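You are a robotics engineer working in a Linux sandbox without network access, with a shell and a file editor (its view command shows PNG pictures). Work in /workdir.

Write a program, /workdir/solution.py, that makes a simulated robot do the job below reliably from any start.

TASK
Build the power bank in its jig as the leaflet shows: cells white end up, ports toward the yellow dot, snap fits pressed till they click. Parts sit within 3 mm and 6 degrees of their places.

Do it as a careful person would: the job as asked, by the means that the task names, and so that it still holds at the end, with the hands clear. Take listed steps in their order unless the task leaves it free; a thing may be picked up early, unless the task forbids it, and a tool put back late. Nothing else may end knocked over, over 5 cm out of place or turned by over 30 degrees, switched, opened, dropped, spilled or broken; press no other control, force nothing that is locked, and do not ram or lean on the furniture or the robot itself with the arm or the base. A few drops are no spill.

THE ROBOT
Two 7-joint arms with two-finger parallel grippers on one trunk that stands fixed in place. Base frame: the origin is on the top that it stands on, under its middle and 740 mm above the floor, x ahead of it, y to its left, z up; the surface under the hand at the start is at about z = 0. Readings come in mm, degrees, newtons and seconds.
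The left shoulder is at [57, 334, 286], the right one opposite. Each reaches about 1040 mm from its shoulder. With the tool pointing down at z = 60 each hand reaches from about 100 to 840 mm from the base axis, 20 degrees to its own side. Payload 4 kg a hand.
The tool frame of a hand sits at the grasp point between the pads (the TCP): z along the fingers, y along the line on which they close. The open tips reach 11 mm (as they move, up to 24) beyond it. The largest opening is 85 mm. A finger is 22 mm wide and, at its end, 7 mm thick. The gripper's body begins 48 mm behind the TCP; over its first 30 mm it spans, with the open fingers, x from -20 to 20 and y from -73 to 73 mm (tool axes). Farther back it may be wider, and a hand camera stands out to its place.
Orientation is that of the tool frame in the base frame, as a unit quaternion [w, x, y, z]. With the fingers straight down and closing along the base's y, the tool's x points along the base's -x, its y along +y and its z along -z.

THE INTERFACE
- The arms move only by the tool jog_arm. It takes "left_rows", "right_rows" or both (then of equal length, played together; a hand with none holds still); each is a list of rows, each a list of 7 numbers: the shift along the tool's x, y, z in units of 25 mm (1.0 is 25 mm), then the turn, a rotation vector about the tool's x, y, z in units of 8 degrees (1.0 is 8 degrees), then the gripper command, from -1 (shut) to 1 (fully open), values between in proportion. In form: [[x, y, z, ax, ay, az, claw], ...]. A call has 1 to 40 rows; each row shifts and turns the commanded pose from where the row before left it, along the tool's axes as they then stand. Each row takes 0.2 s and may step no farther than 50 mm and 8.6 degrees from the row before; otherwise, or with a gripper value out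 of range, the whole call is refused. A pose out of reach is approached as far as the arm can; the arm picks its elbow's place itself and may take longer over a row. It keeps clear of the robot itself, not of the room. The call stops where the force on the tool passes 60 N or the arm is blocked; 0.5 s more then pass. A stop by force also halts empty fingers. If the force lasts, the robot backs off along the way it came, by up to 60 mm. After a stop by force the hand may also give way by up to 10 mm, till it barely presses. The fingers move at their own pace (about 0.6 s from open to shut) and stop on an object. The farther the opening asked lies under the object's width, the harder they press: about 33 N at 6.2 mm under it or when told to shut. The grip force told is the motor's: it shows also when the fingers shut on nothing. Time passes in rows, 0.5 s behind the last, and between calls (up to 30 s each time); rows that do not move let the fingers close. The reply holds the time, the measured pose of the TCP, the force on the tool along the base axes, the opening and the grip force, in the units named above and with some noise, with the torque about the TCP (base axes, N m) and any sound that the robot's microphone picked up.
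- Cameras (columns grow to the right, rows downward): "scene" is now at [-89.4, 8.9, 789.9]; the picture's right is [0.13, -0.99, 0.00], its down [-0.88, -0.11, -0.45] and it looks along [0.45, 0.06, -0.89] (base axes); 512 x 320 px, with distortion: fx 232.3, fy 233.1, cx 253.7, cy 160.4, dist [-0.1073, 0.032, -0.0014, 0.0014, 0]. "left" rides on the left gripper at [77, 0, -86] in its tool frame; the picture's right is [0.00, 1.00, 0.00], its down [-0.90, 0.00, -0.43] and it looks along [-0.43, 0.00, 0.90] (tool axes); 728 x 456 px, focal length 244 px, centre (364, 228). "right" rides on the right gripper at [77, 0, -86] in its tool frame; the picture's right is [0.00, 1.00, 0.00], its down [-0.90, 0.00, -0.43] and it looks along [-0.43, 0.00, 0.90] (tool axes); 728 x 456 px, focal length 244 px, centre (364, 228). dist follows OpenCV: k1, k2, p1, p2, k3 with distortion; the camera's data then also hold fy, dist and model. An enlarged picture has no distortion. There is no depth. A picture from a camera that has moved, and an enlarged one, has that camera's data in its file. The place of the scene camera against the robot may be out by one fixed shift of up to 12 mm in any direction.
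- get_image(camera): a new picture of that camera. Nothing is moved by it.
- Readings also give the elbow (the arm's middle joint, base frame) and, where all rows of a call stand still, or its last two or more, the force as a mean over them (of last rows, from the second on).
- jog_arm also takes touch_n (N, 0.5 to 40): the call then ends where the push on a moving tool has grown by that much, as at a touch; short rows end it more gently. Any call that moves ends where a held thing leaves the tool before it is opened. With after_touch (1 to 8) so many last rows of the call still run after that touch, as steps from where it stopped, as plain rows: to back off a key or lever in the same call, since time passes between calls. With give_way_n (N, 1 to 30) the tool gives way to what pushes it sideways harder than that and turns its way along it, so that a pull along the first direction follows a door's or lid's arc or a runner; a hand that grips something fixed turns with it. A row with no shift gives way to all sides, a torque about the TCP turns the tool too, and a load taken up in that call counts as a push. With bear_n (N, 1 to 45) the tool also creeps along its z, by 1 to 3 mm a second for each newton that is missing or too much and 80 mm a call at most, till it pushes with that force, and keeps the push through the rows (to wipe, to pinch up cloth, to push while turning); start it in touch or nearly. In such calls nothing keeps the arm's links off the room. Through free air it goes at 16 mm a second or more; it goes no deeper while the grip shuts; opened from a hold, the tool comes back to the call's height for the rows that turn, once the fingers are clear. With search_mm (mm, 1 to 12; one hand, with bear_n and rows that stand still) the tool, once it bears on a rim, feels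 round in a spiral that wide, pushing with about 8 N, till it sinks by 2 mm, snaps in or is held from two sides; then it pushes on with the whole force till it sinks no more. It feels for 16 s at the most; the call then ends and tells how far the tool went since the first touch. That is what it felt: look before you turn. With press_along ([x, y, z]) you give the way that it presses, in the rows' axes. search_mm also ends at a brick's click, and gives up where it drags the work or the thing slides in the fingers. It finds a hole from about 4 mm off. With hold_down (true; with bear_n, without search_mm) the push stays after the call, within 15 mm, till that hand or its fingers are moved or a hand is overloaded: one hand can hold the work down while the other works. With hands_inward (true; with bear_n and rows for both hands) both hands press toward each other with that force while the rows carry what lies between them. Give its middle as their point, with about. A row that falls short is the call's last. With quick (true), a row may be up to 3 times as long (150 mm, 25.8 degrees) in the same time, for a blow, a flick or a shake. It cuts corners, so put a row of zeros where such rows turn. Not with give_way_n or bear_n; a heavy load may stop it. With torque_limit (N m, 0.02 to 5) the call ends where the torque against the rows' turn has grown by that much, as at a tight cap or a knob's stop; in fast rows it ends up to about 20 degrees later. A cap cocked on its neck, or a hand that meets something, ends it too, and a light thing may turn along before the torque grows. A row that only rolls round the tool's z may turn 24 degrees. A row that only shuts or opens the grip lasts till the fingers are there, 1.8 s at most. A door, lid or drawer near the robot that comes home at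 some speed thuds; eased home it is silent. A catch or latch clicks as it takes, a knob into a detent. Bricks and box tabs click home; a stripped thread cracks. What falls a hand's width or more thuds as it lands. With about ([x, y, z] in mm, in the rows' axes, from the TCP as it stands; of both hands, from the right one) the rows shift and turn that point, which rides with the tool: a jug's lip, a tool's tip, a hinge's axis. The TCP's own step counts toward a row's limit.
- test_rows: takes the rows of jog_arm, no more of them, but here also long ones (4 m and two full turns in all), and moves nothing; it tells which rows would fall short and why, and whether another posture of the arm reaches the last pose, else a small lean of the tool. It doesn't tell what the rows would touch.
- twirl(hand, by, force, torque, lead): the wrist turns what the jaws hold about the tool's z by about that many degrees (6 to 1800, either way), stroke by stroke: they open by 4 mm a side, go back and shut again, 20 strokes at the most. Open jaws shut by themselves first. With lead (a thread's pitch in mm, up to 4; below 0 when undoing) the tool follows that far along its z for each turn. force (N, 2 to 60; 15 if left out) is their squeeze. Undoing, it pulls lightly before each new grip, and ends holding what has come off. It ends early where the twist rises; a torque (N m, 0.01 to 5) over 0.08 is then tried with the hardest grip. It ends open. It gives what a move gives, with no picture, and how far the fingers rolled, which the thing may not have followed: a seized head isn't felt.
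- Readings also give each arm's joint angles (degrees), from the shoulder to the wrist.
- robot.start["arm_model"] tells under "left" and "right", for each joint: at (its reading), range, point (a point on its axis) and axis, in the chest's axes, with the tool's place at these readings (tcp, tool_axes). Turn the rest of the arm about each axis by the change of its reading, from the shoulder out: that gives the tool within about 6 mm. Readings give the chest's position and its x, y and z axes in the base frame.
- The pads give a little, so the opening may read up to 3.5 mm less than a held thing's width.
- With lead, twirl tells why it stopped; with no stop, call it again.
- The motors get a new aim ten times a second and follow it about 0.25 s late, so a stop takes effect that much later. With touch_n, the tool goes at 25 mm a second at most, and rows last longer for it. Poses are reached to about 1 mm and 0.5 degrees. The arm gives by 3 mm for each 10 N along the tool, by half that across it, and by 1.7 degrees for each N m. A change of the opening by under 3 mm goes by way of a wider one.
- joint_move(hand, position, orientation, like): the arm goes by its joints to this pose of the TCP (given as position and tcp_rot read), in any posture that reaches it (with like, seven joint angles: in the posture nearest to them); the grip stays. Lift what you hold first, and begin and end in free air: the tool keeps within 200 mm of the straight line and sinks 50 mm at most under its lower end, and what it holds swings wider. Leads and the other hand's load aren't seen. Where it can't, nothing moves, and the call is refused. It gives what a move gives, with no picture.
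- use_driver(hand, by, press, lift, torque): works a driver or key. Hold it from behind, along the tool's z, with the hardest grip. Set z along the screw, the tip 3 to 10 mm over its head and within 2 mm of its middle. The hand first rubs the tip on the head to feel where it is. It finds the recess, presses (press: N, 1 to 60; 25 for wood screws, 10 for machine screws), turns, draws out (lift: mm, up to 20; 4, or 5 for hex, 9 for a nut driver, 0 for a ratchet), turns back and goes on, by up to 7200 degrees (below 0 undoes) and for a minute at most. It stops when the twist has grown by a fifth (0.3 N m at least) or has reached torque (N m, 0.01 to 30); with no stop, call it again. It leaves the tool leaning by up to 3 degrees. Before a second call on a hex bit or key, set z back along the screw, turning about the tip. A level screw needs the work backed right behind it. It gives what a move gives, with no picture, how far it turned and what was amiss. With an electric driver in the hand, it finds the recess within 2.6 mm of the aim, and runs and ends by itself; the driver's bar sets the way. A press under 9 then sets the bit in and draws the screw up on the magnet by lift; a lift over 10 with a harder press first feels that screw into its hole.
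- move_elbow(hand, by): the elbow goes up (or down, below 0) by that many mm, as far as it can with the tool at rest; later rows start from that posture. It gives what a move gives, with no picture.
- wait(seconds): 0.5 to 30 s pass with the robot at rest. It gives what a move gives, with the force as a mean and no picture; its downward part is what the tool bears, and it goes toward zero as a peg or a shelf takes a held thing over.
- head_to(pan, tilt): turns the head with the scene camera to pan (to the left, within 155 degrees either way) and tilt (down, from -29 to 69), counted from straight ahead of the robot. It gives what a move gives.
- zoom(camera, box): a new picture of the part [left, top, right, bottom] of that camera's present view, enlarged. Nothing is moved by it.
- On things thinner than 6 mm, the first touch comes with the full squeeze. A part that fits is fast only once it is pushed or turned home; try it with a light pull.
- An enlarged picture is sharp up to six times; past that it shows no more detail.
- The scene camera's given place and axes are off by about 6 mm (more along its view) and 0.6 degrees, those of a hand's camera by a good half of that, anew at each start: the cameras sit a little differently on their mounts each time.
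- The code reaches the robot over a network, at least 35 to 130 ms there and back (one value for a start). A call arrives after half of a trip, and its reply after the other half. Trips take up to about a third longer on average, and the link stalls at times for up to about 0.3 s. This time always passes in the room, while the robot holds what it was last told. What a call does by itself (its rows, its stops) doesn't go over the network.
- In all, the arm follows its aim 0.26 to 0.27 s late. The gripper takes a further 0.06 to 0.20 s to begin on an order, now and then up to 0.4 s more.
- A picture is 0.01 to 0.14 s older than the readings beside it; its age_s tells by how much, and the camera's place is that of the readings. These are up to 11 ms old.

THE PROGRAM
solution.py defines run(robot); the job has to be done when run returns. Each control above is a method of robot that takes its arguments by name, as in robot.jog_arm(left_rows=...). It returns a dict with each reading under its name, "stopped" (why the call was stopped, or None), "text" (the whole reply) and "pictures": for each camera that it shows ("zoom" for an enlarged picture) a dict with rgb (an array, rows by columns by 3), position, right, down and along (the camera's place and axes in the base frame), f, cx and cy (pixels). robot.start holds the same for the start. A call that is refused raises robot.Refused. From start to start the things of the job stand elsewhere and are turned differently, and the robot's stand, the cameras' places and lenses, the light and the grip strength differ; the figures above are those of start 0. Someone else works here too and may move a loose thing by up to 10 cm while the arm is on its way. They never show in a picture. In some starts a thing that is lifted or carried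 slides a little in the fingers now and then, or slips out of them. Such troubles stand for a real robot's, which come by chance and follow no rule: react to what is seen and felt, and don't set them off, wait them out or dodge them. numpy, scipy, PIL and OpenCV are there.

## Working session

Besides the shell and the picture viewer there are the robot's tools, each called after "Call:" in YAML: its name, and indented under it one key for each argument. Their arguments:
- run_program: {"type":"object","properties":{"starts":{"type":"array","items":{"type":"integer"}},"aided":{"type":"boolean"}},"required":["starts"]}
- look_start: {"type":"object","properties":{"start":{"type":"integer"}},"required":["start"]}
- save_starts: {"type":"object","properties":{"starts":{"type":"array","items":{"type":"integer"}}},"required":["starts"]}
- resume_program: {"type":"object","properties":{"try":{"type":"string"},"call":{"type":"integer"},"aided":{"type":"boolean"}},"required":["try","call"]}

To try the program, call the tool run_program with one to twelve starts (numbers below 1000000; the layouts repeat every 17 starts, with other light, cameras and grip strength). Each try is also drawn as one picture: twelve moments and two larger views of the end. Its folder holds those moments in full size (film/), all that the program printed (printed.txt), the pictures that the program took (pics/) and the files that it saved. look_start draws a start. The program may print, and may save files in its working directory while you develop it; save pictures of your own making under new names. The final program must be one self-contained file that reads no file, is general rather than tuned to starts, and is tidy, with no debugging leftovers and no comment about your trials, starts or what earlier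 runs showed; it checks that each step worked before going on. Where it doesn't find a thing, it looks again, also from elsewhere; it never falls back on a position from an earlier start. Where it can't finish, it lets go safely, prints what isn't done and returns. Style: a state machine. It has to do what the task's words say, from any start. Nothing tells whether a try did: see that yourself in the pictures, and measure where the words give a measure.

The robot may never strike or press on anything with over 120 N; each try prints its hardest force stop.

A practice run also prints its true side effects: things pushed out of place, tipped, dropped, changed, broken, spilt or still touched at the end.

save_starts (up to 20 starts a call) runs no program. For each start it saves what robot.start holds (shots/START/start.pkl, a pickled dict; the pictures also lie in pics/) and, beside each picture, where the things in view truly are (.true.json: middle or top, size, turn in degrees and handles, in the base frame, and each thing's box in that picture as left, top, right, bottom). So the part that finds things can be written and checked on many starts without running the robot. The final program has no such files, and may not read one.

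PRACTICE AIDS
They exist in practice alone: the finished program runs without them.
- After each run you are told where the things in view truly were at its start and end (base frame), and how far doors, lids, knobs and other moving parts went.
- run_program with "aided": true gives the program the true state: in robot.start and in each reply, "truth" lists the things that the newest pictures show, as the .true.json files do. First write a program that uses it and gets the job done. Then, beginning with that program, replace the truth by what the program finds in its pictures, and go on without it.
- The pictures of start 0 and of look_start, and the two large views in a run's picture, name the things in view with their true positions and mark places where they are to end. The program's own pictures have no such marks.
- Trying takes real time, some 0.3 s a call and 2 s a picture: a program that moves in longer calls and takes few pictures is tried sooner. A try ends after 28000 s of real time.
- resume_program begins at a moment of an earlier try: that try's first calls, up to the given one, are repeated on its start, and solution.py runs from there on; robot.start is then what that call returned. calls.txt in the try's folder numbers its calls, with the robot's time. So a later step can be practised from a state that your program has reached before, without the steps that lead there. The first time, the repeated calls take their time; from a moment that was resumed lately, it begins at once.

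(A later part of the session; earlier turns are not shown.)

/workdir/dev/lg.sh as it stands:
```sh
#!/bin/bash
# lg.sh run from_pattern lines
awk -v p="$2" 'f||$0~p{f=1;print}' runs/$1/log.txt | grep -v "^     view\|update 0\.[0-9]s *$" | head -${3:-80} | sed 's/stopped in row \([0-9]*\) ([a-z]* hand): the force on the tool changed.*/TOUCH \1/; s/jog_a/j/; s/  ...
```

Call:
run_program:
  starts: [87,88,89,90,91,95]
  aided: true

```text
start 87: the program ran to its end; ended at 1412 s after 874 calls; force stops 0; side effects: none; picture: runs/026_start87/film.png
truly, at the start (base frame, mm): purple cell middle [479.0, 370.0, 33.0], turned -18.0 degrees; purple cell middle [153.0, 346.0, 33.0], turned 128.0 degrees; purple cell middle [505.0, 331.0, 33.0], turned -26.0 degrees; purple cell middle [410.0, 289.0, 37.0], turned 69.0 degrees; purple cell middle [277.0, 250.0, 33.0], turned 50.0 degrees; purple cell middle [270.0, 47.0, 33.0], turned 61.0 degrees; red cell holder middle [236.0, 424.0, 9.0], turned -26.0 degrees; white bottom cap middle [149.0, 228.0, 7.0], turned 153.0 degrees; black cell holder middle [221.0, 112.0, 13.0], turned 17.0 degrees; charge board middle [316.0, -179.0, 7.0], turned -106.0 degrees; teal sleeve middle [398.0, -128.0, 46.0], turned -111.0 degrees; white top cap middle [332.0, -305.0, 5.0], turned 134.0 degrees; yellow torch lens middle [451.0, -35.0, 5.0], turned 47.0 degrees; dust stopper middle [382.0, 13.0, 5.0], turned -100.0 degrees; power bank leaflet middle [584.0, 80.0, 133.0], turned -90.0 degrees
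truly, at the end (base frame, mm): purple cell middle [330.0, 50.0, 60.0], turned -86.0 degrees; purple cell middle [330.0, 70.0, 60.0], turned -26.0 degrees; purple cell middle [330.0, 91.0, 60.0], turned 1.0 degrees; purple cell middle [330.0, 111.0, 60.0], turned 51.0 degrees; purple cell middle [330.0, 29.0, 60.0], turned 61.0 degrees; red cell holder middle [330.0, 80.0, 92.0], turned -90.0 degrees; white bottom cap middle [330.0, 80.0, 19.0], turned -90.0 degrees; black cell holder middle [330.0, 80.0, 35.0], turned 90.0 degrees; charge board middle [330.0, 80.0, 104.0], turned -90.0 degrees; teal sleeve middle [330.0, 80.0, 65.0], turned -90.0 degrees; white top cap middle [330.0, 79.0, 114.0], turned -90.0 degrees; yellow torch lens middle [330.0, 39.0, 119.0], turned 92.0 degrees; dust stopper middle [330.0, 121.0, 120.0], turned 90.0 degrees; dust stopper middle [330.0, 99.0, 120.0], turned -90.0 degrees; board holder leaflet middle [379.0, 900.0, 133.0], turned -90.0 degrees; jaw block middle [140.0, 717.0, 9.0], turned -84.0 degrees
INSERT: the cell stops 6.9 mm short of its seat
TAKE: the fingers did not shut on the top cap
The power bank is built.

start 88: the program ran to its end; ended at 1113 s after 695 calls; force stops 0; side effects: none; picture: runs/026_start88/film.png
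truly, at the start (base frame, mm): purple cell middle [578.0, 460.0, 33.0], turned 108.0 degrees; purple cell middle [460.0, 404.0, 37.0], turned -37.0 degrees; purple cell middle [460.0, 372.0, 37.0], turned 16.0 degrees; purple cell middle [460.0, 339.0, 37.0], turned 69.0 degrees; purple cell middle [109.0, 162.0, 33.0], turned -82.0 degrees; purple cell middle [315.0, 180.0, 33.0], turned 83.0 degrees; red cell holder middle [296.0, 444.0, 9.0], turned 118.0 degrees; white bottom cap middle [173.0, 220.0, 7.0], turned -80.0 degrees; black cell holder middle [474.0, 144.0, 13.0], turned 129.0 degrees; charge board middle [195.0, -55.0, 13.0], turned -164.0 degrees; torch reflector middle [462.0, 59.0, 6.0], turned 6.0 degrees; teal sleeve middle [196.0, 62.0, 46.0], turned -135.0 degrees; white top cap middle [339.0, -227.0, 5.0], turned 92.0 degrees; orange button middle [285.0, 144.0, 5.0], turned 165.0 degrees; yellow torch lens middle [405.0, -109.0, 5.0], turned -124.0 degrees; dust stopper middle [456.0, -2.0, 7.0], turned -83.0 degrees
truly, at the end (base frame, mm): purple cell middle [380.0, 79.0, 60.0], turned 18.0 degrees; purple cell middle [380.0, 140.0, 60.0], turned -37.0 degrees; purple cell middle [380.0, 161.0, 60.0], turned -6.0 degrees; purple cell middle [380.0, 181.0, 60.0], turned -21.0 degrees; purple cell middle [380.0, 100.0, 60.0], turned 39.0 degrees; red cell holder middle [380.0, 130.0, 92.0], turned 90.0 degrees; white bottom cap middle [380.0, 130.0, 19.0], turned -90.0 degrees; black cell holder middle [380.0, 130.0, 35.0], turned 90.0 degrees; charge board middle [380.0, 130.0, 104.0], turned -90.0 degrees; torch reflector middle [380.0, 90.0, 104.0], turned -38.0 degrees; teal sleeve middle [380.0, 130.0, 65.0], turned -90.0 degrees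; white top cap middle [380.0, 130.0, 115.0], turned -90.0 degrees; orange button middle [380.0, 122.0, 120.0], turned 166.0 degrees; yellow torch lens middle [380.0, 90.0, 120.0], turned -144.0 degrees; dust stopper middle [380.0, 172.0, 121.0], turned -90.0 degrees; dust stopper middle [380.0, 150.0, 121.0], turned -90.0 degrees
The cell is not where it was seen.
The power bank is built.

start 89: the program ran to its end; ended at 1671 s after 1090 calls; force stops 0; side effects: none; picture: runs/026_start89/film.png
truly, at the start (base frame, mm): purple cell middle [529.0, 258.0, 33.0], turned -72.0 degrees; purple cell middle [519.0, 208.0, 33.0], turned -162.0 degrees; purple cell middle [396.0, 224.0, 33.0], turned -108.0 degrees; purple cell middle [339.0, 166.0, 33.0], turned -123.0 degrees; purple cell middle [416.0, 183.0, 33.0], turned -130.0 degrees; purple cell middle [433.0, -106.0, 33.0], turned -159.0 degrees; red cell holder middle [293.0, 46.0, 9.0], turned 177.0 degrees; white bottom cap middle [243.0, -46.0, 7.0], turned -24.0 degrees; black cell holder middle [407.0, 338.0, 13.0], turned -148.0 degrees; charge board middle [356.0, -272.0, 15.0], turned 143.0 degrees; torch reflector middle [422.0, -396.0, 6.0], turned 77.0 degrees; teal sleeve middle [462.0, -206.0, 46.0], turned -76.0 degrees; white top cap middle [366.0, -401.0, 5.0], turned -92.0 degrees; orange button middle [418.0, -357.0, 5.0], turned 115.0 degrees; yellow torch lens middle [266.0, -204.0, 5.0], turned -145.0 degrees; dust stopper middle [561.0, -310.0, 7.0], turned -73.0 degrees
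truly, at the end (base frame, mm): purple cell middle [302.0, -137.0, 21.0], turned -74.0 degrees; purple cell middle [306.0, -157.0, 21.0], turned 71.0 degrees; purple cell middle [299.0, -117.0, 20.0], turned -63.0 degrees; purple cell middle [291.0, -77.0, 19.0], turned -51.0 degrees; purple cell middle [295.0, -97.0, 20.0], turned -48.0 degrees; purple cell middle [287.0, -57.0, 19.0], turned 95.0 degrees; red cell holder middle [265.0, -113.0, 17.0], turned 101.0 degrees; white bottom cap middle [380.0, -70.0, 20.0], turned -90.0 degrees; black cell holder middle [325.0, -102.0, 23.0], turned 101.0 degrees; charge board middle [254.0, -115.0, 16.0], turned -79.0 degrees; torch reflector middle [261.0, -154.0, 16.0], turned 97.0 degrees; teal sleeve middle [294.0, -108.0, 21.0], turned -80.0 degrees; white top cap middle [246.0, -117.0, 16.0], turned -79.0 degrees; orange button middle [242.0, -125.0, 15.0], turned -16.0 degrees; dust stopper middle [538.0, -401.0, 7.0], turned -150.0 degrees; board holder leaflet middle [429.0, 750.0, 133.0], turned -90.0 degrees
INSERT: the torch lens stops 4.1 mm short of its seat
INSERT: the dust stopper stops 9.6 mm short of its seat
The dust stopper is not where it was seen.
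INSERT: the dust stopper stops 5.0 mm short of its seat
INSERT: the dust stopper stops 6.7 mm short of its seat
INSERT: the dust stopper stops 6.7 mm short of its seat
INSERT: the dust stopper stops 3.1 mm short of its seat
INSERT: the dust stopper does not meet its seat
INSERT: the dust stopper does not meet its seat
INSERT: the dust stopper does not meet its seat
INSERT: the dust stopper does not meet its seat
INSERT: the dust stopper does not meet its seat
INSERT: the dust stopper does not meet its seat
INSERT: the dust stopper does not meet its seat
INSERT: the dust stopper does not meet its seat
INSERT: the dust stopper does not meet its seat
INSERT: the dust stopper does not meet its seat
INSERT: the dust stopper does not meet its seat
INSERT: the dust stopper does not meet its seat
INSERT: the dust stopper does not meet its seat
INSERT: the dust stopper does not meet its seat
INSERT: the dust stopper does not meet its seat
INSERT: the dust stopper does not meet its seat
INSERT: the dust stopper does not meet its seat
INSERT: the dust stopper does not meet its seat
INSERT: the dust stopper does not meet its seat
INSERT: the dust stopper does not meet its seat
INSERT: the dust stopper does not meet its seat
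INSERT: the dust stopper does not meet its seat
INSERT: the dust stopper does not meet its seat
INSERT: the dust stopper does not meet its seat
INSERT: the dust stopper does not meet its seat
INSERT: the dust stopper does not meet its seat
INSERT: the dust stopper does not meet its seat
INSERT: the dust stopper does not meet its seat
INSERT: the dust stopper does not meet its seat
INSERT: the dust stopper does not meet its seat
INSERT: the dust stopper does not meet its seat
INSERT: the dust stopper does not meet its seat
INSERT: the dust stopper does not meet its seat
INSERT: the dust stopper does not meet its seat
INSERT: the dust stopper does not meet its seat
INSERT: the dust stopper does not meet its seat
Not built in: dust stopper.

start 90: the program ran to its end; ended at 991 s after 593 calls; force stops 0; side effects: none; picture: runs/026_start90/film.png
truly, at the start (base frame, mm): purple cell middle [352.0, 363.0, 33.0], turned 35.0 degrees; purple cell middle [526.0, 332.0, 33.0], turned 125.0 degrees; purple cell middle [402.0, 310.0, 33.0], turned -12.0 degrees; purple cell middle [460.0, 239.0, 37.0], turned 69.0 degrees; purple cell middle [400.0, 207.0, 33.0], turned 174.0 degrees; purple cell middle [273.0, 17.0, 33.0], turned -14.0 degrees; red cell holder middle [211.0, 100.0, 9.0], turned -79.0 degrees; white bottom cap middle [139.0, 240.0, 7.0], turned -164.0 degrees; black cell holder middle [350.0, 170.0, 13.0], turned -180.0 degrees; charge board middle [108.0, 52.0, 7.0], turned 79.0 degrees; torch reflector middle [317.0, -187.0, 6.0], turned -176.0 degrees; teal sleeve middle [431.0, -163.0, 46.0], turned 18.0 degrees; white top cap middle [356.0, -329.0, 5.0], turned -169.0 degrees; yellow torch lens middle [450.0, -12.0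, 5.0], turned 141.0 degrees; dust stopper middle [494.0, 40.0, 7.0], turned 178.0 degrees; power bank leaflet middle [634.0, 30.0, 133.0], turned -90.0 degrees
truly, at the end (base frame, mm): purple cell middle [380.0, 81.0, 60.0], turned -32.0 degrees; purple cell middle [380.0, 0.0, 60.0], turned 57.0 degrees; purple cell middle [380.0, 61.0, 60.0], turned -80.0 degrees; purple cell middle [380.0, 20.0, 60.0], turned 1.0 degrees; purple cell middle [380.0, 41.0, 60.0], turned 129.0 degrees; purple cell middle [380.0, -21.0, 60.0], turned 8.0 degrees; white bottom cap middle [380.0, 30.0, 19.0], turned -90.0 degrees; black cell holder middle [380.0, 30.0, 35.0], turned -90.0 degrees; charge board middle [380.0, 30.0, 104.0], turned -90.0 degrees; teal sleeve middle [380.0, 30.0, 65.0], turned 90.0 degrees; white top cap middle [380.0, 30.0, 113.0], turned -90.0 degrees; orange button middle [380.0, 22.0, 118.0], turned -141.0 degrees; yellow torch lens middle [380.0, -10.0, 118.0], turned -84.0 degrees; dust stopper middle [380.0, 50.0, 119.0], turned 90.0 degrees; dust stopper middle [380.0, 72.0, 119.0], turned -90.0 degrees; board holder leaflet middle [429.0, 850.0, 133.0], turned -90.0 degrees
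The black cell holder is not where it was seen.
The power bank is built.

start 91: the program ran to its end; ended at 1363 s after 781 calls; force stops 0; side effects: none; picture: runs/026_start91/film.png
truly, at the start (base frame, mm): purple cell middle [612.0, 265.0, 33.0], turned -42.0 degrees; purple cell middle [368.0, 117.0, 33.0], turned 15.0 degrees; purple cell middle [544.0, 188.0, 33.0], turned 27.0 degrees; purple cell middle [232.0, 61.0, 33.0], turned 152.0 degrees; purple cell middle [279.0, 33.0, 33.0], turned 158.0 degrees; purple cell middle [377.0, -244.0, 33.0], turned -51.0 degrees; red cell holder middle [232.0, 158.0, 9.0], turned -165.0 degrees; white bottom cap middle [177.0, -21.0, 7.0], turned 0.0 degrees; black cell holder middle [493.0, -54.0, 13.0], turned -101.0 degrees; charge board middle [382.0, -432.0, 7.0], turned -90.0 degrees; teal sleeve middle [487.0, -327.0, 46.0], turned 83.0 degrees; white top cap middle [332.0, -427.0, 5.0], turned 103.0 degrees; orange button middle [315.0, 18.0, 5.0], turned 54.0 degrees; yellow torch lens middle [506.0, -224.0, 5.0], turned -113.0 degrees; dust stopper middle [337.0, -162.0, 7.0], turned -163.0 degrees; dust stopper middle [429.0, -437.0, 7.0], turned 81.0 degrees
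truly, at the end (base frame, mm): purple cell middle [519.0, 268.0, 9.0], turned 41.0 degrees; purple cell middle [316.0, -37.0, 15.0], turned -120.0 degrees; purple cell middle [448.0, -39.0, 16.0], turned 146.0 degrees; purple cell middle [448.0, -79.0, 16.0], turned 65.0 degrees; purple cell middle [448.0, -100.0, 16.0], turned 76.0 degrees; purple cell middle [448.0, -59.0, 16.0], turned -173.0 degrees; red cell holder middle [232.0, 158.0, 9.0], turned -165.0 degrees; white bottom cap middle [380.0, -70.0, 19.0], turned 90.0 degrees; black cell holder middle [421.0, -48.0, 22.0], turned -92.0 degrees; charge board middle [382.0, -432.0, 7.0], turned -90.0 degrees; teal sleeve middle [487.0, -327.0, 46.0], turned 83.0 degrees; white top cap middle [332.0, -427.0, 5.0], turned 103.0 degrees; orange button middle [315.0, 18.0, 5.0], turned 54.0 degrees; yellow torch lens middle [506.0, -224.0, 5.0], turned -113.0 degrees; dust stopper middle [466.0, -199.0, 7.0], turned -120.0 degrees; dust stopper middle [429.0, -437.0, 7.0], turned 81.0 degrees
INSERT: the cell stops 4.3 mm short of its seat
INSERT: the cell stops 3.5 mm short of its seat
INSERT: the cell stops 29.9 mm short of its seat
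The cell is not where it was seen.
INSERT: the cell does not meet its seat
INSERT: the cell does not meet its seat
INSERT: the cell does not meet its seat
INSERT: the cell does not meet its seat
INSERT: the cell does not meet its seat
INSERT: the cell does not meet its seat
INSERT: the cell does not meet its seat
INSERT: the cell does not meet its seat
INSERT: the cell does not meet its seat
INSERT: the cell does not meet its seat
INSERT: the cell does not meet its seat
INSERT: the cell does not meet its seat
INSERT: the cell does not meet its seat
INSERT: the cell does not meet its seat
INSERT: the cell does not meet its seat
INSERT: the cell does not meet its seat
INSERT: the cell does not meet its seat
INSERT: the cell does not meet its seat
INSERT: the cell does not meet its seat
INSERT: stopped (left hand): the held thing left the tool; the commanded pose is now the measured one
WITHDRAW: stopped (left hand): the held thing left the tool; the commanded pose is now the measured one
Not built in: cell, cell, red cell holder, charge board, torch reflector, sleeve, top cap, torch lens, button, dust stopper, dust stopper.

start 95: the program ran to its end; ended at 1547 s after 782 calls; force stops 0; side effects: none; picture: runs/026_start95/film.png
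truly, at the start (base frame, mm): purple cell middle [445.0, 245.0, 33.0], turned -130.0 degrees; purple cell middle [348.0, 35.0, 33.0], turned 136.0 degrees; purple cell middle [400.0, -27.0, 33.0], turned -146.0 degrees; purple cell middle [406.0, 44.0, 33.0], turned -80.0 degrees; purple cell middle [434.0, -204.0, 33.0], turned 137.0 degrees; purple cell middle [484.0, -215.0, 33.0], turned 21.0 degrees; red cell holder middle [216.0, 21.0, 9.0], turned 91.0 degrees; white bottom cap middle [162.0, -151.0, 7.0], turned -96.0 degrees; black cell holder middle [295.0, 219.0, 13.0], turned 96.0 degrees; charge board middle [356.0, -353.0, 7.0], turned -96.0 degrees; torch reflector middle [221.0, -294.0, 6.0], turned 52.0 degrees; teal sleeve middle [523.0, -459.0, 46.0], turned -57.0 degrees; white top cap middle [370.0, -534.0, 5.0], turned 86.0 degrees; orange button middle [487.0, -134.0, 5.0], turned -80.0 degrees; yellow torch lens middle [270.0, -277.0, 5.0], turned -5.0 degrees; dust stopper middle [209.0, -190.0, 7.0], turned 111.0 degrees
truly, at the end (base frame, mm): purple cell middle [380.0, -119.0, 60.0], turned 162.0 degrees; purple cell middle [380.0, -180.0, 60.0], turned 158.0 degrees; purple cell middle [380.0, -140.0, 60.0], turned -123.0 degrees; purple cell middle [380.0, -201.0, 60.0], turned -61.0 degrees; purple cell middle [380.0, -160.0, 60.0], turned -156.0 degrees; purple cell middle [380.0, -221.0, 60.0], turned 89.0 degrees; red cell holder middle [380.0, -170.0, 92.0], turned 90.0 degrees; white bottom cap middle [380.0, -170.0, 19.0], turned -90.0 degrees; charge board middle [380.0, -170.0, 104.0], turned -90.0 degrees; torch reflector middle [380.0, -210.0, 104.0], turned 142.0 degrees; teal sleeve middle [380.0, -170.0, 65.0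], turned 90.0 degrees; white top cap middle [456.0, 28.0, 27.0], turned -94.0 degrees; orange button middle [487.0, -134.0, 5.0], turned -80.0 degrees; yellow torch lens middle [270.0, -277.0, 5.0], turned -5.0 degrees; dust stopper middle [209.0, -190.0, 7.0], turned 111.0 degrees; board holder leaflet middle [429.0, 650.0, 133.0], turned -90.0 degrees
CARRY: stopped (right hand): the held thing left the tool; the commanded pose is now the measured one
DETOUR: stopped (right hand): the held thing left the tool; the commanded pose is now the measured one
Not built in: top cap, torch lens, button, dust stopper, dust stopper.
```

```bash
cd /workdir; grep -n "^[A-Z_]* \|PRINT\|HEARD" runs/026_start89/log.txt | awk '/INSERT torch lens/{f=1} f' | head -60 | cut -c1-200
```

```text
628:INSERT torch lens@4 t=854 real=1403 cpu=227
629:     #471 855.9 l jog_a n=1  [ 380.3 -109.7  162.7] w 16.1 F [-0.4 -0.6 -0.6]   
630:     #472 857.1 l jog_a n=3 {'touch_n': 4} [ 380.2 -109.7  150. ] w 16.1 F [-0.4  0.  -1. ]   
631:     #473 858.5 l jog_a n=9 {'touch_n': 3} [ 380.4 -110.2  149.6] w 16.1 F [ 0.1 -0.4  0.7]  stopped in row 3 (left hand): the force on the tool changed by as much as was asked; the commanded pose
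632:     #474 861.0 l jog_a n=9 {'bear_n': 7, 'give_way_n': 1} [ 380.4 -111.   147.1] w 16.1 F [-0.8 -1.4  5.8]   
633:     #475 861.9 l joint n=0  [ 380.5 -111.2  147.4] w 16.1 F [-0.7  0.2  0.9]   ('Q', [52, 40, -3, 79, 2, 61, 35])
634:   PRINT INSERT: the torch lens stops 4.1 mm short of its seat
635:     #476 863.3 l jog_a n=3 {'touch_n': 8} [ 380.7 -111.7  162.3] w 16.1 F [ 0.   0.3 -0.2]   
636:CARRY torch lens@4 t=863 real=1415 cpu=227
637:     #477 864.3 l jog_a n=1  [ 380.5 -111.5  165.8] w 16.1 F [ 0.2  0.3 -0.4]   
638:     #478 865.3 l joint n=0  [ 380.7 -109.7  165.6] w 16.1 F [-0.8 -0.2 -0.1]   ('Q', [53, 38, -1, 78, 1, 63, 36])
639:     #480 866.5 l jog_a n=1  [ 380.4 -109.6  162.6] w 16.1 F [-0.3  0.2 -0.5]   
640:     view 62
641:   truly off [-0.37 -0.88 -0.1 ] from grip [-1.37 -0.74 -0.1 ] tilt 14
642:   held case 51 torch lens moved [-1.    0.14 -0.  ] [-0.  0.  0.] support 0.89 n 50 0.5s
643:   goal [ 380.05 -110.07  113.9 ] tool z 143.30
644:INSERT torch lens@4 t=868 real=1423 cpu=228
645:     #483 868.9 l jog_a n=1  [ 380.5 -109.6  162.8] w 16.1 F [-0.1  0.1 -0.7]   
646:     #484 870.2 l jog_a n=3 {'touch_n': 4} [ 380.6 -110.4  149.9] w 16.1 F [ 0.4  0.2 -0.3]   
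647:     #485 872.0 l jog_a n=9 {'touch_n': 3} [ 380.7 -110.6  147.4] w 16.1 F [ 0.2 -0.2  0.9]  stopped in row 6 (left hand): the force on the tool changed by as much as was asked; the commanded pose
648:     #486 874.2 l jog_a n=8 {'bear_n': 7, 'give_way_n': 1} [ 380.8 -112.2  145.4] w 16.1 F [-0.4 -1.8  7.1]   
649:     #487 875.2 l joint n=0  [ 380.7 -112.2  145.8] w 16.1 F [ 0.6 -1.2  2.4]   ('Q', [53, 40, -2, 79, 1, 60, 36])
650:     #488 892.5 l jog_a n=6 {'bear_n': 8, 'search_mm': 3} [ 380.1 -114.9  145.1] w 16.1 F [0.3 3.2 7.7] HEARD pop  
651:     #489 893.4 l joint n=0  [ 379.8 -114.6  145.4] w 16.1 F [0.  0.3 2.2]   ('Q', [52, 40, -3, 79, 2, 60, 35])
652:     #490 894.9 l jog_a n=2  [ 379.8 -114.7  145.3] w 24.9 F [-0.6  0.9 -0.4]   
653:     #491 895.7 l jog_a n=1  [ 379.9 -114.6  154.4] w 24.9 F [-0.3 -0.6 -0.1]   
654:PRESS torch lens@4 t=896 real=1486 cpu=228
655:     #492 897.2 l jog_a n=2  [ 379.9 -114.6  154.1] w 0.0 F [-0.3 -0.3  0.5]   
656:     #493 898.1 l jog_a n=1  [ 380.2 -109.8  152.9] w 0.0 F [0.3 0.1 1.4]   
657:     #494 899.6 l jog_a n=7 {'touch_n': 2} [ 380.5 -111.   152.1] w 0.0 F [-0.4 -0.2  2.2]  stopped in row 4 (left hand): the force on the tool changed by as much as was asked; the commanded pose 
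658:     #495 901.5 l jog_a n=6 {'bear_n': 12, 'give_way_n': 1} [ 381.2 -109.9  148. ] w 0.0 F [-0.9  2.1 12.5] HEARD snap  
659:     #496 902.4 l joint n=0  [ 381.4 -109.5  154.7] w 0.0 F [ 0.  -0.6 -0.1]   ('Q', [52, 39, -3, 79, 2, 62, 35])
660:     #497 903.4 l jog_a n=1  [ 380.1 -110.   153.1] w 0.0 F [-0.4 -0.1 -0.7]   
661:     #498 905.1 l jog_a n=7 {'touch_n': 2} [ 380.4 -110.3  149.2] w 0.0 F [0.3 0.2 1.7]  stopped in row 5 (left hand): the force on the tool changed by as much as was asked; the commanded pose now
662:     #499 907.0 l jog_a n=6 {'bear_n': 20, 'give_way_n': 1} [ 380.9 -111.   147. ] w 0.0 F [-1.2  1.5 17.8] HEARD pop, snap  
663:     #500 908.0 l joint n=0  [ 380.9 -110.4  153.9] w 0.0 F [0.2 0.2 1.1] HEARD snap  ('Q', [52, 39, -3, 79, 2, 61, 34])
664:   press home z 146.70 ['pop', 'snap', 'pop', 'snap', 'snap']
665:ADVANCE torch lens@4 t=908 real=1518 cpu=228
666:CHOOSE button@3 t=908 real=1518 cpu=228
667:     #501 909.5 l jog_a n=1  [ 381.  -110.8  163.2] w 0.0 F [-0.1  0.5  0. ]   
668:     #502 913.8 l joint n=0  [457.5 416.6 340.3] w 0.0 F [-0.7 -0.2  1.2]   ('Q', [-10, 13, 2, 85, 0, 81, 103])
669:     #503 914.8 l joint n=0  [446.4 433.6 339.8] w 0.0 F [-1.3  0.5 -0.5]   ('Q', [-13, 12, 3, 87, -1, 81, 106])
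670:     #504 916.3 r jog_a n=1  [ 366.2 -586.8  339.9] w 24.1 F [ 0.2  0.8 -0.3]   
671:     #505 917.6 r joint n=0  [ 375.7 -579.2  339.7] w 24.1 F [ 0.7 -0.6  0.1]   ('Q', [-36, 12, 3, 86, -1, 81, 125])
672:     #506 923.0 r joint n=0  [ 435.1 -398.3  135.9] w 24.1 F [-0.9  0.5  0.3]   ('Q', [-10, 23, 1, 113, 0, 44, 33])
673:     #508 924.1 r jog_a n=1  [ 435. -399.  125.] w 24.1 F [ 0.3 -0.8  0.4]   
674:   grasp right button [ 418.1 -357.1    4.5] yaw 0.0 tilt 0.0 lvl 0.0 s 0.92 tool [ 418.14 -357.1    29.2 ] yaw -158 lean -0 open 24 w 11.9 detours 0 cost 22
675:EXAMINE button@3 t=924 real=1539 cpu=229
676:     view 63
677:   update 0.4s   
678:     #511 927.0 r jog_a n=3  [ 417.1 -356.6   75.1] w 24.1 F [0.4 0.2 0.8]   
679:     view 64
680:   measure case 53 button [ 418.1 -357.1    4.5] yaw 0.0 tilt 0.0 lvl 0.0 s 0.92 -> button [ 418.4 -356.6    4.5] yaw 0.0 tilt 0.0 lvl 0.0 s 0.93 1.3s TRUE [418.0, -357.0, 5.0] yaw 115.0 tilt 0
681:CHOOSE button@3 t=928 real=1549 cpu=230
682:   grasp right button [ 418.4 -356.6    4.5] yaw 0.0 tilt 0.0 lvl 0.0 s 0.93 tool [ 418.35 -356.65   29.2 ] yaw -158 lean -0 open 24 w 11.9 detours 0 cost -44
683:TAKE button@3 t=928 real=1550 cpu=230
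684:     #514 930.4 r jog_a n=1  [ 417.1 -356.6   75. ] w 24.1 F [-0.1  0.   0. ]   
685:     #515 931.5 r jog_a n=2  [ 419.  -357.9   40.5] w 24.1 F [-0.7  0.5  0.2]   
686:     #516 932.4 r joint n=0  [ 418.7 -356.8   40.7] w 24.1 F [0.  1.1 0. ]   ('Q', [-4, 33, 0, 122, 0, 24, 27])
687:     #517 934.0 r jog_a n=5 {'touch_n': 5} [ 417.5 -357.    29.4] w 24.1 F [ 0.5 -0.4  0.2]   
```

View /workdir/runs/026_start89/film.png

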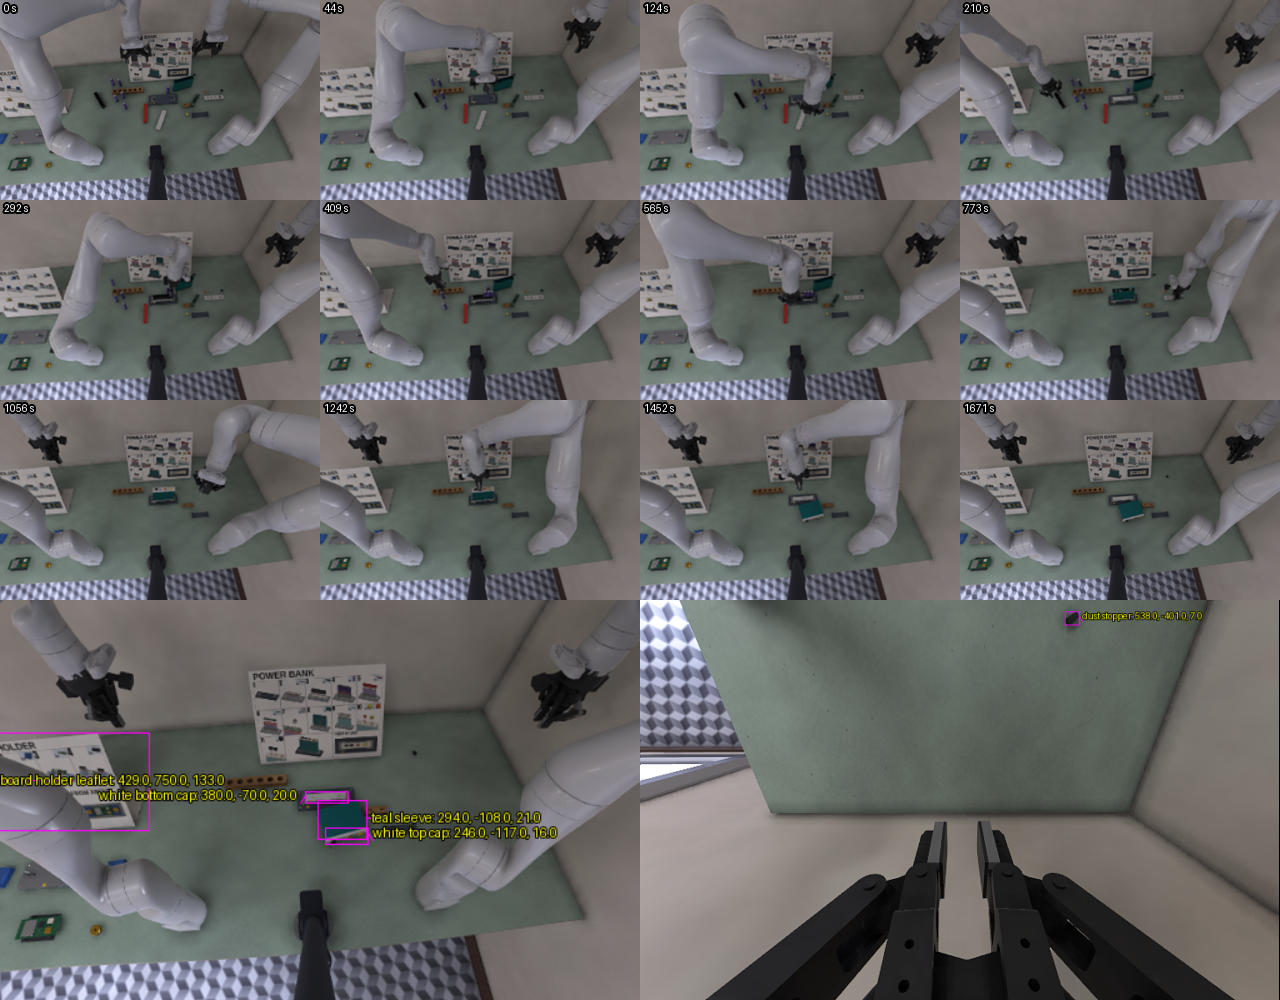

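```bash
cd /workdir; sed -n 596,628p runs/026_start89/log.txt | cut -c1-220; echo ...; dev/lg.sh 026_start89 "^CARRY button" 150 190
```

```text
     #446 824.6 l joint n=0  [468.6 395.8 335.2] w 28.0 F [-0.5 -0.3  0.3]   ('Q', [-8, 14, 1, 85, 0, 81, 100])
     #447 829.6 l joint n=0  [ 219.9 -205.7  132.8] w 28.0 F [-0.6  0.1  0.5]   ('Q', [72, 43, -2, 76, 1, 61, 16])
     #449 830.7 l jog_a n=1  [ 219.6 -204.5  123.5] w 28.0 F [-0.6  0.1  0.4]   
   grasp left torch lens [ 265.3 -205.2    4.5] yaw 0.0 tilt 0.0 lvl 0.0 s 0.96 tool [ 265.26 -205.19   29.2 ] yaw 90 lean -0 open 28 w 15.9 detours 0 cost 58
EXAMINE torch lens@4 t=831 real=1371 cpu=223
     view 59
   update 1.9s   
     #452 834.9 l jog_a n=3  [ 265.9 -205.7   74.6] w 28.0 F [-0.2 -0.2  0. ]   
     view 60
   measure case 48 torch lens [ 265.3 -205.2    4.5] yaw 0.0 tilt 0.0 lvl 0.0 s 0.96 -> torch lens [ 265.3 -204.7    4.5] yaw 0.0 tilt 0.0 lvl 0.0 s 0.96 0.6s TRUE [266.0, -204.0, 5.0] yaw -145.0 tilt 0
   measure case 49 board rest [ 254.9 -286.8    6. ] yaw 90.0 tilt 0.0 lvl 0.0 s 0.86 -> board rest [ 252.5 -289.1    6. ] yaw 89.7 tilt 0.0 lvl 0.0 s 0.75 1.2s 
CHOOSE torch lens@4 t=836 real=1381 cpu=226
   grasp left torch lens [ 265.3 -204.7    4.5] yaw 0.0 tilt 0.0 lvl 0.0 s 0.96 tool [ 265.26 -204.66   29.2 ] yaw 90 lean -0 open 28 w 15.9 detours 0 cost -7
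TAKE torch lens@4 t=836 real=1382 cpu=227
     #455 839.5 l jog_a n=1  [ 265.8 -203.9   73.4] w 28.0 F [-0.5  0.8 -0.5]   
     #456 840.5 l jog_a n=2  [ 265.4 -204.1   40.5] w 28.0 F [-0.1  0.4  0.2]   
     #457 841.4 l joint n=0  [ 265.4 -204.9   41.3] w 28.0 F [ 0.4  0.  -0.7]   ('Q', [68, 52, -1, 77, 1, 51, 21])
     #458 843.1 l jog_a n=5 {'touch_n': 5} [ 264.9 -204.4   29.4] w 28.0 F [-0.5  0.1  0.6]   
     #459 844.4 l jog_a n=2  [ 265.7 -204.5   29.8] w 16.1 F [0.9 0.1 0.3]   
     #460 845.7 l jog_a n=3 {'touch_n': 8} [ 265.7 -204.9   43.6] w 16.1 F [ 0.3  0.5 -0.3]   
CARRY torch lens@4 t=846 real=1390 cpu=227
     #461 846.7 l jog_a n=1  [ 265.  -204.9   60.7] w 16.1 F [-0.1  0.1 -0.6]   
     #462 847.7 l joint n=0  [ 282.1 -195.7   61.6] w 16.1 F [-0.6  0.6  0.3]   ('Q', [66, 50, -1, 77, 1, 54, 22])
     #463 849.0 l joint n=0  [ 295.9 -187.4  117.2] w 16.1 F [ 0.2 -0.4  0. ]   ('Q', [64, 45, -2, 75, 2, 60, 24])
     #464 850.1 l joint n=0  [ 310.2 -178.6  150.7] w 16.1 F [0.2 0.4 0. ]   ('Q', [62, 43, -2, 73, 2, 65, 25])
     #465 851.0 l joint n=0  [ 323.  -168.   165.1] w 16.1 F [ 0.  -0.1 -1. ]   ('Q', [61, 41, -2, 73, 2, 66, 27])
     #466 852.3 l joint n=0  [ 380.1 -109.6  165.5] w 16.1 F [1.  1.  1.1]   ('Q', [52, 39, -3, 78, 2, 64, 35])
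     #468 853.4 l jog_a n=1  [ 380.3 -109.7  162.4] w 16.1 F [0.  0.4 0.1]   
     view 61
   truly off [-1.28 -0.03  0.9 ] from grip [-1.02  0.29  0.9 ] tilt 0
   held case 50 torch lens moved [0.26 0.31 0.  ] [-0. -0.  0.] support 0.96 n 47 0.2s
   goal [ 380.05 -110.07  113.9 ] tool z 143.30
INSERT torch lens@4 t=854 real=1403 cpu=227
...
CARRY button@3 t=937
 #520 938.4 r j n=3 [ 418.6 -356. 136.2] w 11.9 F [-0.1 0.2 -0.7] 
 #521 940.6 r joint n=0 [ 408.7 -141.8 170. ] w 11.9 F [-0.6 -0.8 0.9] ('Q', [27, 22, -1, 108, 1, 51, 46])
 #522 942.0 r joint n=0 [380.2 -79.3 170. ] w 11.9 F [ 0.5 -0.2 -0.8] ('Q', [39, 22, 1, 106, 0, 51, 52])
 #524 943.0 r j n=1 [379.6 -79. 162.7] w 11.9 F [0.5 0.5 0.2] 
 truly off [-0.96 -0.15 0.2 ] from grip [-0.74 -0.02 0.2 ] tilt 0
 held case 54 button moved [ 0.21 0.12 -0. ] [ 0. 0. -0.] support 1.00 n 29 0.2s
 goal [380.09 -78.07 113.9 ] tool z 143.30
INSERT button@3 t=944
 #527 945.5 r j n=1 [380. -79.2 163.1] w 11.9 F [ 0.3 -0.7 0.7] 
 #528 946.8 r j n=3 {'t': 4} [380. -80. 150.4] w 11.9 F [ 0. -0.1 0.1] 
 #529 948.8 r j n=9 {'t': 3} [379.9 -80.3 145.4] w 11.9 F [ 1.9 -2. -1.9] HEARD snap TOUCH 6
 #530 950.0 r j n=2 [380.3 -79.1 146.5] w 21.1 F [ 0. -0.7 0. ] 
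 #531 951.0 r j n=1 [380.7 -79.5 154.1] w 21.1 F [ 0.1 0.2 -0.3] 
ADVANCE button@3 t=951
CHOOSE dust stopper@2 t=951
 #532 953.9 r j n=1 [379.6 -79.2 160.7] w 21.1 F [-0.5 0.5 0.1] 
 #533 955.2 r joint n=0 [ 422.4 -138.9 161. ] w 21.1 F [-0.2 0.2 -0.6] ('Q', [29, 24, 2, 106, -1, 50, 59])
 #534 958.3 r joint n=0 [ 454.5 -490.2 130.4] w 21.1 F [ 0.4 -0.4 0.4] ('Q', [-22, 28, 1, 106, 0, 46, 86])
 #536 959.3 r j n=1 [ 454.5 -490. 128.8] w 21.1 F [ 0.2 1.1 -0.5] 
 grasp right dust stopper [ 414.3 -470. 7. ] yaw 64.0 s 0.85 tool [ 414.32 -470. 31.4 ] yaw -116 lean -0 open 21 w 9.1 detours 0 cost 3
EXAMINE dust stopper@2 t=959
 #539 962.3 r j n=3 [ 413.9 -470.7 78.7] w 21.1 F [-0.9 -0.4 0.7] 
 measure case 56 dust stopper [ 414.3 -470. 7. ] yaw 64.0 s 0.85 -> dust stopper [ 414.9 -469.4 7. ] yaw 62.3 s 0.90 0.9s TRUE [561.0, -310.0, 7.0] yaw -73.0 tilt 0
CHOOSE dust stopper@2 t=963
 grasp right dust stopper [ 414.9 -469.4 7. ] yaw 62.3 s 0.90 tool [ 414.86 -469.36 31.4 ] yaw -118 lean -0 open 21 w 9.1 detours 0 cost -40
TAKE dust stopper@2 t=963
 #542 966.7 r j n=1 [ 415.2 -470.4 78.7] w 21.1 F [-0.2 0.1 0.5] 
 #543 967.8 r j n=2 [ 414.3 -469. 44.8] w 21.1 F [ 0.4 -0.2 0.8] 
 #544 969.5 r j n=5 {'t': 5} [ 415.6 -469.5 31.1] w 21.1 F [ 0.2 0.7 -0.1] 
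 #545 971.0 r j n=2 [ 415.5 -469.5 31.4] w 9.0 F [ 0.2 -0.2 1. ] 
 #546 972.2 r j n=3 {'t': 8} [ 414.7 -469.2 45.3] w 9.0 F [ 0.5 -0.7 1.1] 
CARRY dust stopper@2 t=972
 #547 973.4 r j n=1 [ 416.4 -469.3 65.6] w 9.0 F [ 0.6 -0.7 0.6] 
 #548 975.7 r joint n=0 [ 467.8 -251. 66. ] w 9.0 F [ 0.1 -0.2 -0.6] ('Q', [10, 34, -2, 111, 1, 35, 64])
 #549 977.3 r joint n=0 [ 450.9 -156.8 150.4] w 9.0 F [0.5 0.1 0.3] ('Q', [23, 27, -2, 104, 1, 50, 57])
 #550 978.4 r joint n=0 [ 432.4 -111.4 175.3] w 9.0 F [ 0. 0. -0.4] ('Q', [29, 25, -2, 101, 1, 54, 53])
 #551 980.0 r joint n=0 [380.1 -28.2 175.3] w 9.0 F [-1. -0.6 -0.4] ('Q', [42, 26, -2, 99, 1, 55, 46])
 #553 981.0 r j n=1 [380.1 -29.3 164.8] w 9.0 F [-0.1 -0.7 1. ] 
 held case 57 dust stopper moved [ 0.36 -0.04 0. ] [ 0. -0. 0.] support 0.86 n 21 0.7s
 goal [380.16 -28.07 112.1 ] tool z 143.20
INSERT dust stopper@2 t=982
 #556 983.4 r j n=1 [380.2 -29.2 165.1] w 9.0 F [-0.6 -1. -0.6] 
 #557 984.4 r joint n=0 [380. -27.9 163.7] w 9.0 F [-0.2 -0.7 -0.3] ('Q', [42, 27, -2, 100, 1, 53, 46])
 #558 985.6 r j n=3 {'t': 4} [380.6 -27.9 152.9] w 9.0 F [ 0.2 -0.1 1.6] 
 #559 986.8 r j n=11 {'t': 3} [380.7 -27.9 152.9] w 9.0 F [ 0.9 0.9 -0.3] TOUCH 3
 #560 989.5 r j n=10 {'bear_n': 7} [380.6 -27.9 152.6] w 9.0 F [0.1 0.1 6.5] 
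 #561 990.5 r joint n=0 [380.6 -27.9 152.8] w 9.0 F [ 0.3 -1. 0.8] ('Q', [41, 28, -2, 101, 1, 51, 46])
 PRINT INSERT: the dust stopper stops 9.6 mm short of its seat
 #562 992.0 r j n=4 {'t': 8} [380.4 -27.5 168.3] w 9.0 F [ 0.2 -0.2 0.3] 
CARRY dust stopper@2 t=992
 #563 992.9 r j n=1 [380.4 -27.7 170.2] w 9.0 F [0. 0.5 0.5] 
 #564 993.9 r joint n=0 [380.4 -27.8 170. ] w 9.0 F [ 0. -0.7 1.2] ('Q', [41, 26, -3, 100, 1, 54, 46])
 #566 994.9 r j n=1 [380. -29.2 163.9] w 9.0 F [ 0.2 -0.2 0.1] 
 held case 58 dust stopper moved [ 0.01 -0.04 -0. ] [-0. 0. 0.] support 0.81 n 21 0.6s
 goal [380.16 -28.07 112.1 ] tool z 143.20
INSERT dust stopper@2 t=996
 #569 997.7 r j n=3 {'t': 4} [380.4 -28.7 152.6] w 9.0 F [-0.5 -0.3 -0.3] 
 #570 999.1 r j n=11 {'t': 3} [380.6 -28.8 152.4] w 9.0 F [ 0. -1. 0.9] TOUCH 3
 #571 1001.8 r j n=10 {'bear_n': 7} [379.8 -29.7 146.4] w 8.7 F [ 0.2 -1.1 6.9] HEARD snap 
 #572 1002.7 r joint n=0 [380. -29.8 146.5] w 8.7 F [ 0.5 -0.3 0.5] ('Q', [41, 28, -3, 102, 2, 50, 46])
 #573 1004.0 r j n=2 [380. -29.8 146.4] w 17.9 F [ 0.3 -0.3 -0.8] 
 #574 1004.9 r j n=1 [378.9 -29.5 157.6] w 17.9 F [ 1.2 1.3 -0.2] 
ADVANCE dust stopper@2 t=1005
CHOOSE dust stopper@1 t=1005
 #575 1014.1 r j n=1 [379.3 -29.7 165.3] w 21.3 F [ 0.2 0.2 -0.3] 
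 #576 1016.0 r joint n=0 [362.9 -65.9 165.5] w 21.3 F [-0.1 0.5 0. ] ('Q', [33, 23, 0, 106, -12, 53, 27])
 #577 1018.8 r joint n=0 [ 354.3 -111.3 166.2] w 21.3 F [ 0.1 0.4 -0.6] ('Q', [18, 20, 0, 117, -30, 50, -9])
 #578 1021.1 r joint n=0 [ 362.1 -154.8 160.7] w 21.3 F [ 0. 1.1 -0.2] ('Q', [6, 18, 1, 126, -43, 44, -39])
 #579 1022.7 r joint n=0 [ 365.7 -182.3 150.7] w 21.3 F [-0.6 -0.1 -0.2] ('Q', [0, 17, 1, 131, -51, 41, -52])
 #581 1023.9 r j n=2 [ 364.7 -181.3 111.8] w 21.3 F [-1.1 -0.4 1.4] 
 grasp right dust stopper [ 416.5 -125.7 7. ] yaw 84.0 s 0.70 tool [ 415.08 -139.31 30.63] yaw 84 lean -30 open 21 w 9.1 detours 0 cost 1237
EXAMINE dust stopper@1 t=1024
 update 1.2s 
 #584 1027.8 r j n=3 [ 413.3 -160.5 68.9] w 21.3 F [0.2 0.4 0.8] 
 measure case 60 dust stopper [ 416.5 -125.7 7. ] yaw 84.0 s 0.70 -> dust stopper [396.4 -95.1 7.9] yaw 163.9 tilt 90.0 lvl 0.0 s 0.42 2.1s TRUE [561.0, -310.0, 7.0] yaw -73.0 tilt 0
 PRINT The dust stopper is not where it was seen.
 #587 1032.3 r j n=3 [ 412.3 -161.2 157.7] w 21.3 F [ 0. 0.4 -0.9] 
 update 1.1s 
 - dust stopper [ 416.5 -125.7 7. ] yaw 84.0 s 0.70
CHOOSE dust stopper@1 t=1034
SEARCH dust stopper@1 t=1034
 #590 1041.0 r joint n=0 [ 333.7 -139.7 200.5] w 21.3 F [-0.5 -0.6 0.2] ('Q', [31, 12, -2, 115, -2, 54, 49])
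 #591 1042.2 r joint n=0 [ 334.8 -139.8 200. ] w 21.3 F [ 0.7 -0.5 -0.5] ('Q', [35, 11, 0, 116, 0, 53, 56])
CHOOSE dust stopper@1 t=1043
SEARCH dust stopper@1 t=1043
 #594 1045.0 r j n=1 [ 335.2 -139.7 201.9] w 21.3 F [-0.1 -0.1 1.2] 
 #595 1046.5 r joint n=0 [ 425.1 -139.9 200.7] w 21.3 F [-0.2 -0.8 -0.4] ('Q', [27, 21, -1, 102, 1, 58, 62])
 #596 1047.4 r j n=1 [ 425.3 -139.7 199.8] w 21.3 F [ 0.3 -0.1 -1. ] 
CHOOSE dust stopper@1 t=1048
SEARCH dust stopper@1 t=1048
 #599 1050.5 r j n=1 [ 424.4 -139.2 215.8] w 21.3 F [ 0. 0. -1.] 
 #600 1054.4 r joint n=0 [ 250.8 -235.1 290.2] w 21.3 F [-1.5 0.3 0.3] ('Q', [25, -12, -1, 120, 0, 72, 124])
CHOOSE dust stopper@1 t=1056
SEARCH dust stopper@1 t=1056
 #603 1057.3 r j n=1 [ 250.6 -234.1 296.9] w 21.3 F [-0.5 0.1 -0.5] 
 #604 1059.9 r joint n=0 [ 521. -235.6 296. ] w 21.3 F [ 0.6 -0.9 -0.2] ('Q', [13, 23, 2, 80, -1, 77, 140])
 #605 1060.8 r j n=1 [ 520.6 -235.4 289.7] w 21.3 F [-0.8 -0.8 0.4] 
 update 6.7s 
 + dust stopper [ 561.4 -311.7 7. ] yaw 112.0 s 0.65 
CHOOSE dust stopper@1 t=1062
 #608 1068.5 r joint n=0 [ 524.9 -246.6 284. ] w 21.3 F [0. 0.2 0.2] ('Q', [10, 24, 2, 80, -3, 78, 126])
 #609 1077.6 r joint n=0 [ 540.4 -378.9 131.8] w 21.3 F [ 0.9 -0.9 -0.2] ('Q', [-19, 47, 1, 76, -23, 79, -39])
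 #611 1078.7 r j n=1 [ 540. -378.9 112.3] w 21.3 F [ 0.8 0.5 -0.3] 
 grasp right dust stopper [ 561.4 -311.7 7. ] yaw 112.0 s 0.65 tool [ 563.89 -317.89 30.63] yaw -248 lean -30 open 21 w 9.1 detours 0 cost 107
EXAMINE dust stopper@1 t=1079
 update 1.5s 
 + dust stopper [ 561. -311.3 7. ] yaw 100.0 s 0.66 
 - dust stopper [ 561.4 -311.7 7. ] yaw 112.0 s 0.65
 #614 1082.3 r j n=3 [ 573.6 -339.3 68.8] w 21.3 F [ 0.9 -0.2 0.3] 
 measure case 67 dust stopper [ 561. -311.3 7. ] yaw 100.0 s 0.66 -> dust stopper [ 560.8 -310.7 7. ] yaw 108.3 s 0.78 2.0s TRUE [561.0, -310.0, 7.0] yaw -73.0 tilt 0
CHOOSE dust stopper@1 t=1083
 grasp right dust stopper [ 560.8 -310.7 7. ] yaw 108.3 s 0.80 tool [ 562.86 -317.04 30.63] yaw -252 lean -30 open 21 w 9.1 detours 0 cost 58
TAKE dust stopper@1 t=1083
 #617 1087.4 r j n=1 [ 570.2 -339. 69.3] w 21.3 F [-0.3 0.1 -0.4] 
 #618 1088.7 r j n=2 [ 564.6 -323.3 40.5] w 21.3 F [-0.4 -0.2 0.3] 
 #619 1090.4 r j n=5 {'t': 5} [ 561.9 -317.1 31. ] w 21.3 F [0.3 0.4 0. ] 
 #620 1091.8 r j n=2 [ 562. -317.2 31. ] w 9.2 F [0.2 0.4 0.6] 
 #621 1093.1 r j n=3 {'t': 8} [ 562.3 -317.3 44. ] w 9.2 F [ 0. 0. -0.2] 
CARRY dust stopper@1 t=1093
 #622 1094.9 r j n=4 [ 561. -317.9 187.1] w 9.2 F [-1. -0.4 0. ] 
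 #623 1096.6 r joint n=0 [ 526.8 -243.1 189.4] w 9.2 F [ 0.5 -0.3 0.5] ('Q', [-1, 42, 0, 73, -18, 85, -34])
 #624 1098.3 r joint n=0 [ 488.9 -185.2 183.8] w 9.2 F [-0.3 -0.5 0.4] ('Q', [11, 41, 0, 74, -10, 86, -18])
 #625 1100.0 r joint n=0 [ 453.4 -138.2 149.6] w 9.2 F [ 0.6 -0.8 0.3] ('Q', [24, 43, -1, 77, -2, 82, -2])
 #626 1101.1 r joint n=0 [ 441.8 -124.2 174.3] w 9.2 F [-0.5 0. -0.6] ('Q', [28, 41, 0, 76, 1, 86, 3])
 #627 1102.5 r joint n=0 [420.2 -97.3 182.3] w 9.2 F [ 0. 0.3 -0.4] ('Q', [37, 40, -1, 76, 6, 87, 12])
 #628 1104.2 r joint n=0 [379.7 -43.7 182.8] w 9.2 F [-0.7 0.2 -0.9] ('Q', [53, 40, -1, 80, 18, 86, 30])
 #630 1105.3 r j n=1 [379.2 -44.3 163.7] w 9.2 F [-0.2 0.2 -0.5] 
 truly off [-0.05 -0.4 -0.68] from grip [-0.65 -0.27 -0.68] tilt 2
 held case 68 dust stopper moved [-0.6 0.12 0. ] [ 0. -0. 0.03] support 1.00 n 25 0.3s
 goal [380.13 -50.07 112.1 ] tool z 142.80
INSERT dust stopper@1 t=1106
 #633 1107.7 r j n=1 [379.5 -43.6 164.2] w 9.2 F [0.2 0. 1. ] 
 #634 1109.0 r j n=3 {'t': 4} [379.4 -43. 151.4] w 9.2 F [-0.7 0.1 1.8] 
 #635 1110.4 r j n=11 {'t': 3} [379.4 -42.9 151.5] w 9.2 F [-0.6 -0.1 1.3] TOUCH 4
 #636 1113.0 r j n=10 {'bear_n': 7} [379.6 -46.1 147.8] w 9.2 F [0. 2.7 5.8] 
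 #637 1114.0 r joint n=0 [379.5 -46. 147.8] w 9.2 F [0.1 0.9 0.6] ('Q', [53, 42, -1, 82, 18, 80, 29])
 PRINT INSERT: the dust stopper stops 5.0 mm short of its seat
 #638 1115.4 r j n=4 {'t': 8} [379.6 -46. 163.7] w 9.2 F [ 0.3 0.1 -0.1] 
CARRY dust stopper@1 t=1115
 #639 1116.3 r j n=1 [379.6 -46. 176.1] w 9.2 F [0. 0.6 0. ] 
 #640 1117.3 r joint n=0 [380. -43.5 177.3] w 9.2 F [-0.1 0.5 0.1] ('Q', [53, 41, -2, 80, 18, 85, 30])
 #642 1118.3 r j n=1 [380.4 -43.8 163.7] w 9.2 F [-0.6 0.7 0.2] 
 truly off [-0.34 0.13 -0.45] from grip [-0.39 0.26 -0.45] tilt 1
 held case 69 dust stopper moved [-0.06 0.14 -0. ] [ 0. -0. 0.03] support 1.00 n 25 0.1s
 goal [380.13 -50.07 112.1 ] tool z 142.77
INSERT dust stopper@1 t=1119
 #645 1120.6 r j n=1 [380.6 -43.9 164. ] w 9.2 F [-0.8 0.6 0.1] 
 #646 1121.5 r joint n=0 [379.5 -42.9 164.1] w 9.2 F [ 0.1 -0.7 -0.1] ('Q', [53, 42, -2, 80, 18, 83, 29])
 #647 1122.8 r j n=3 {'t': 4} [379.9 -43.3 151.5] w 9.2 F [0.3 0.4 0.2] 
```

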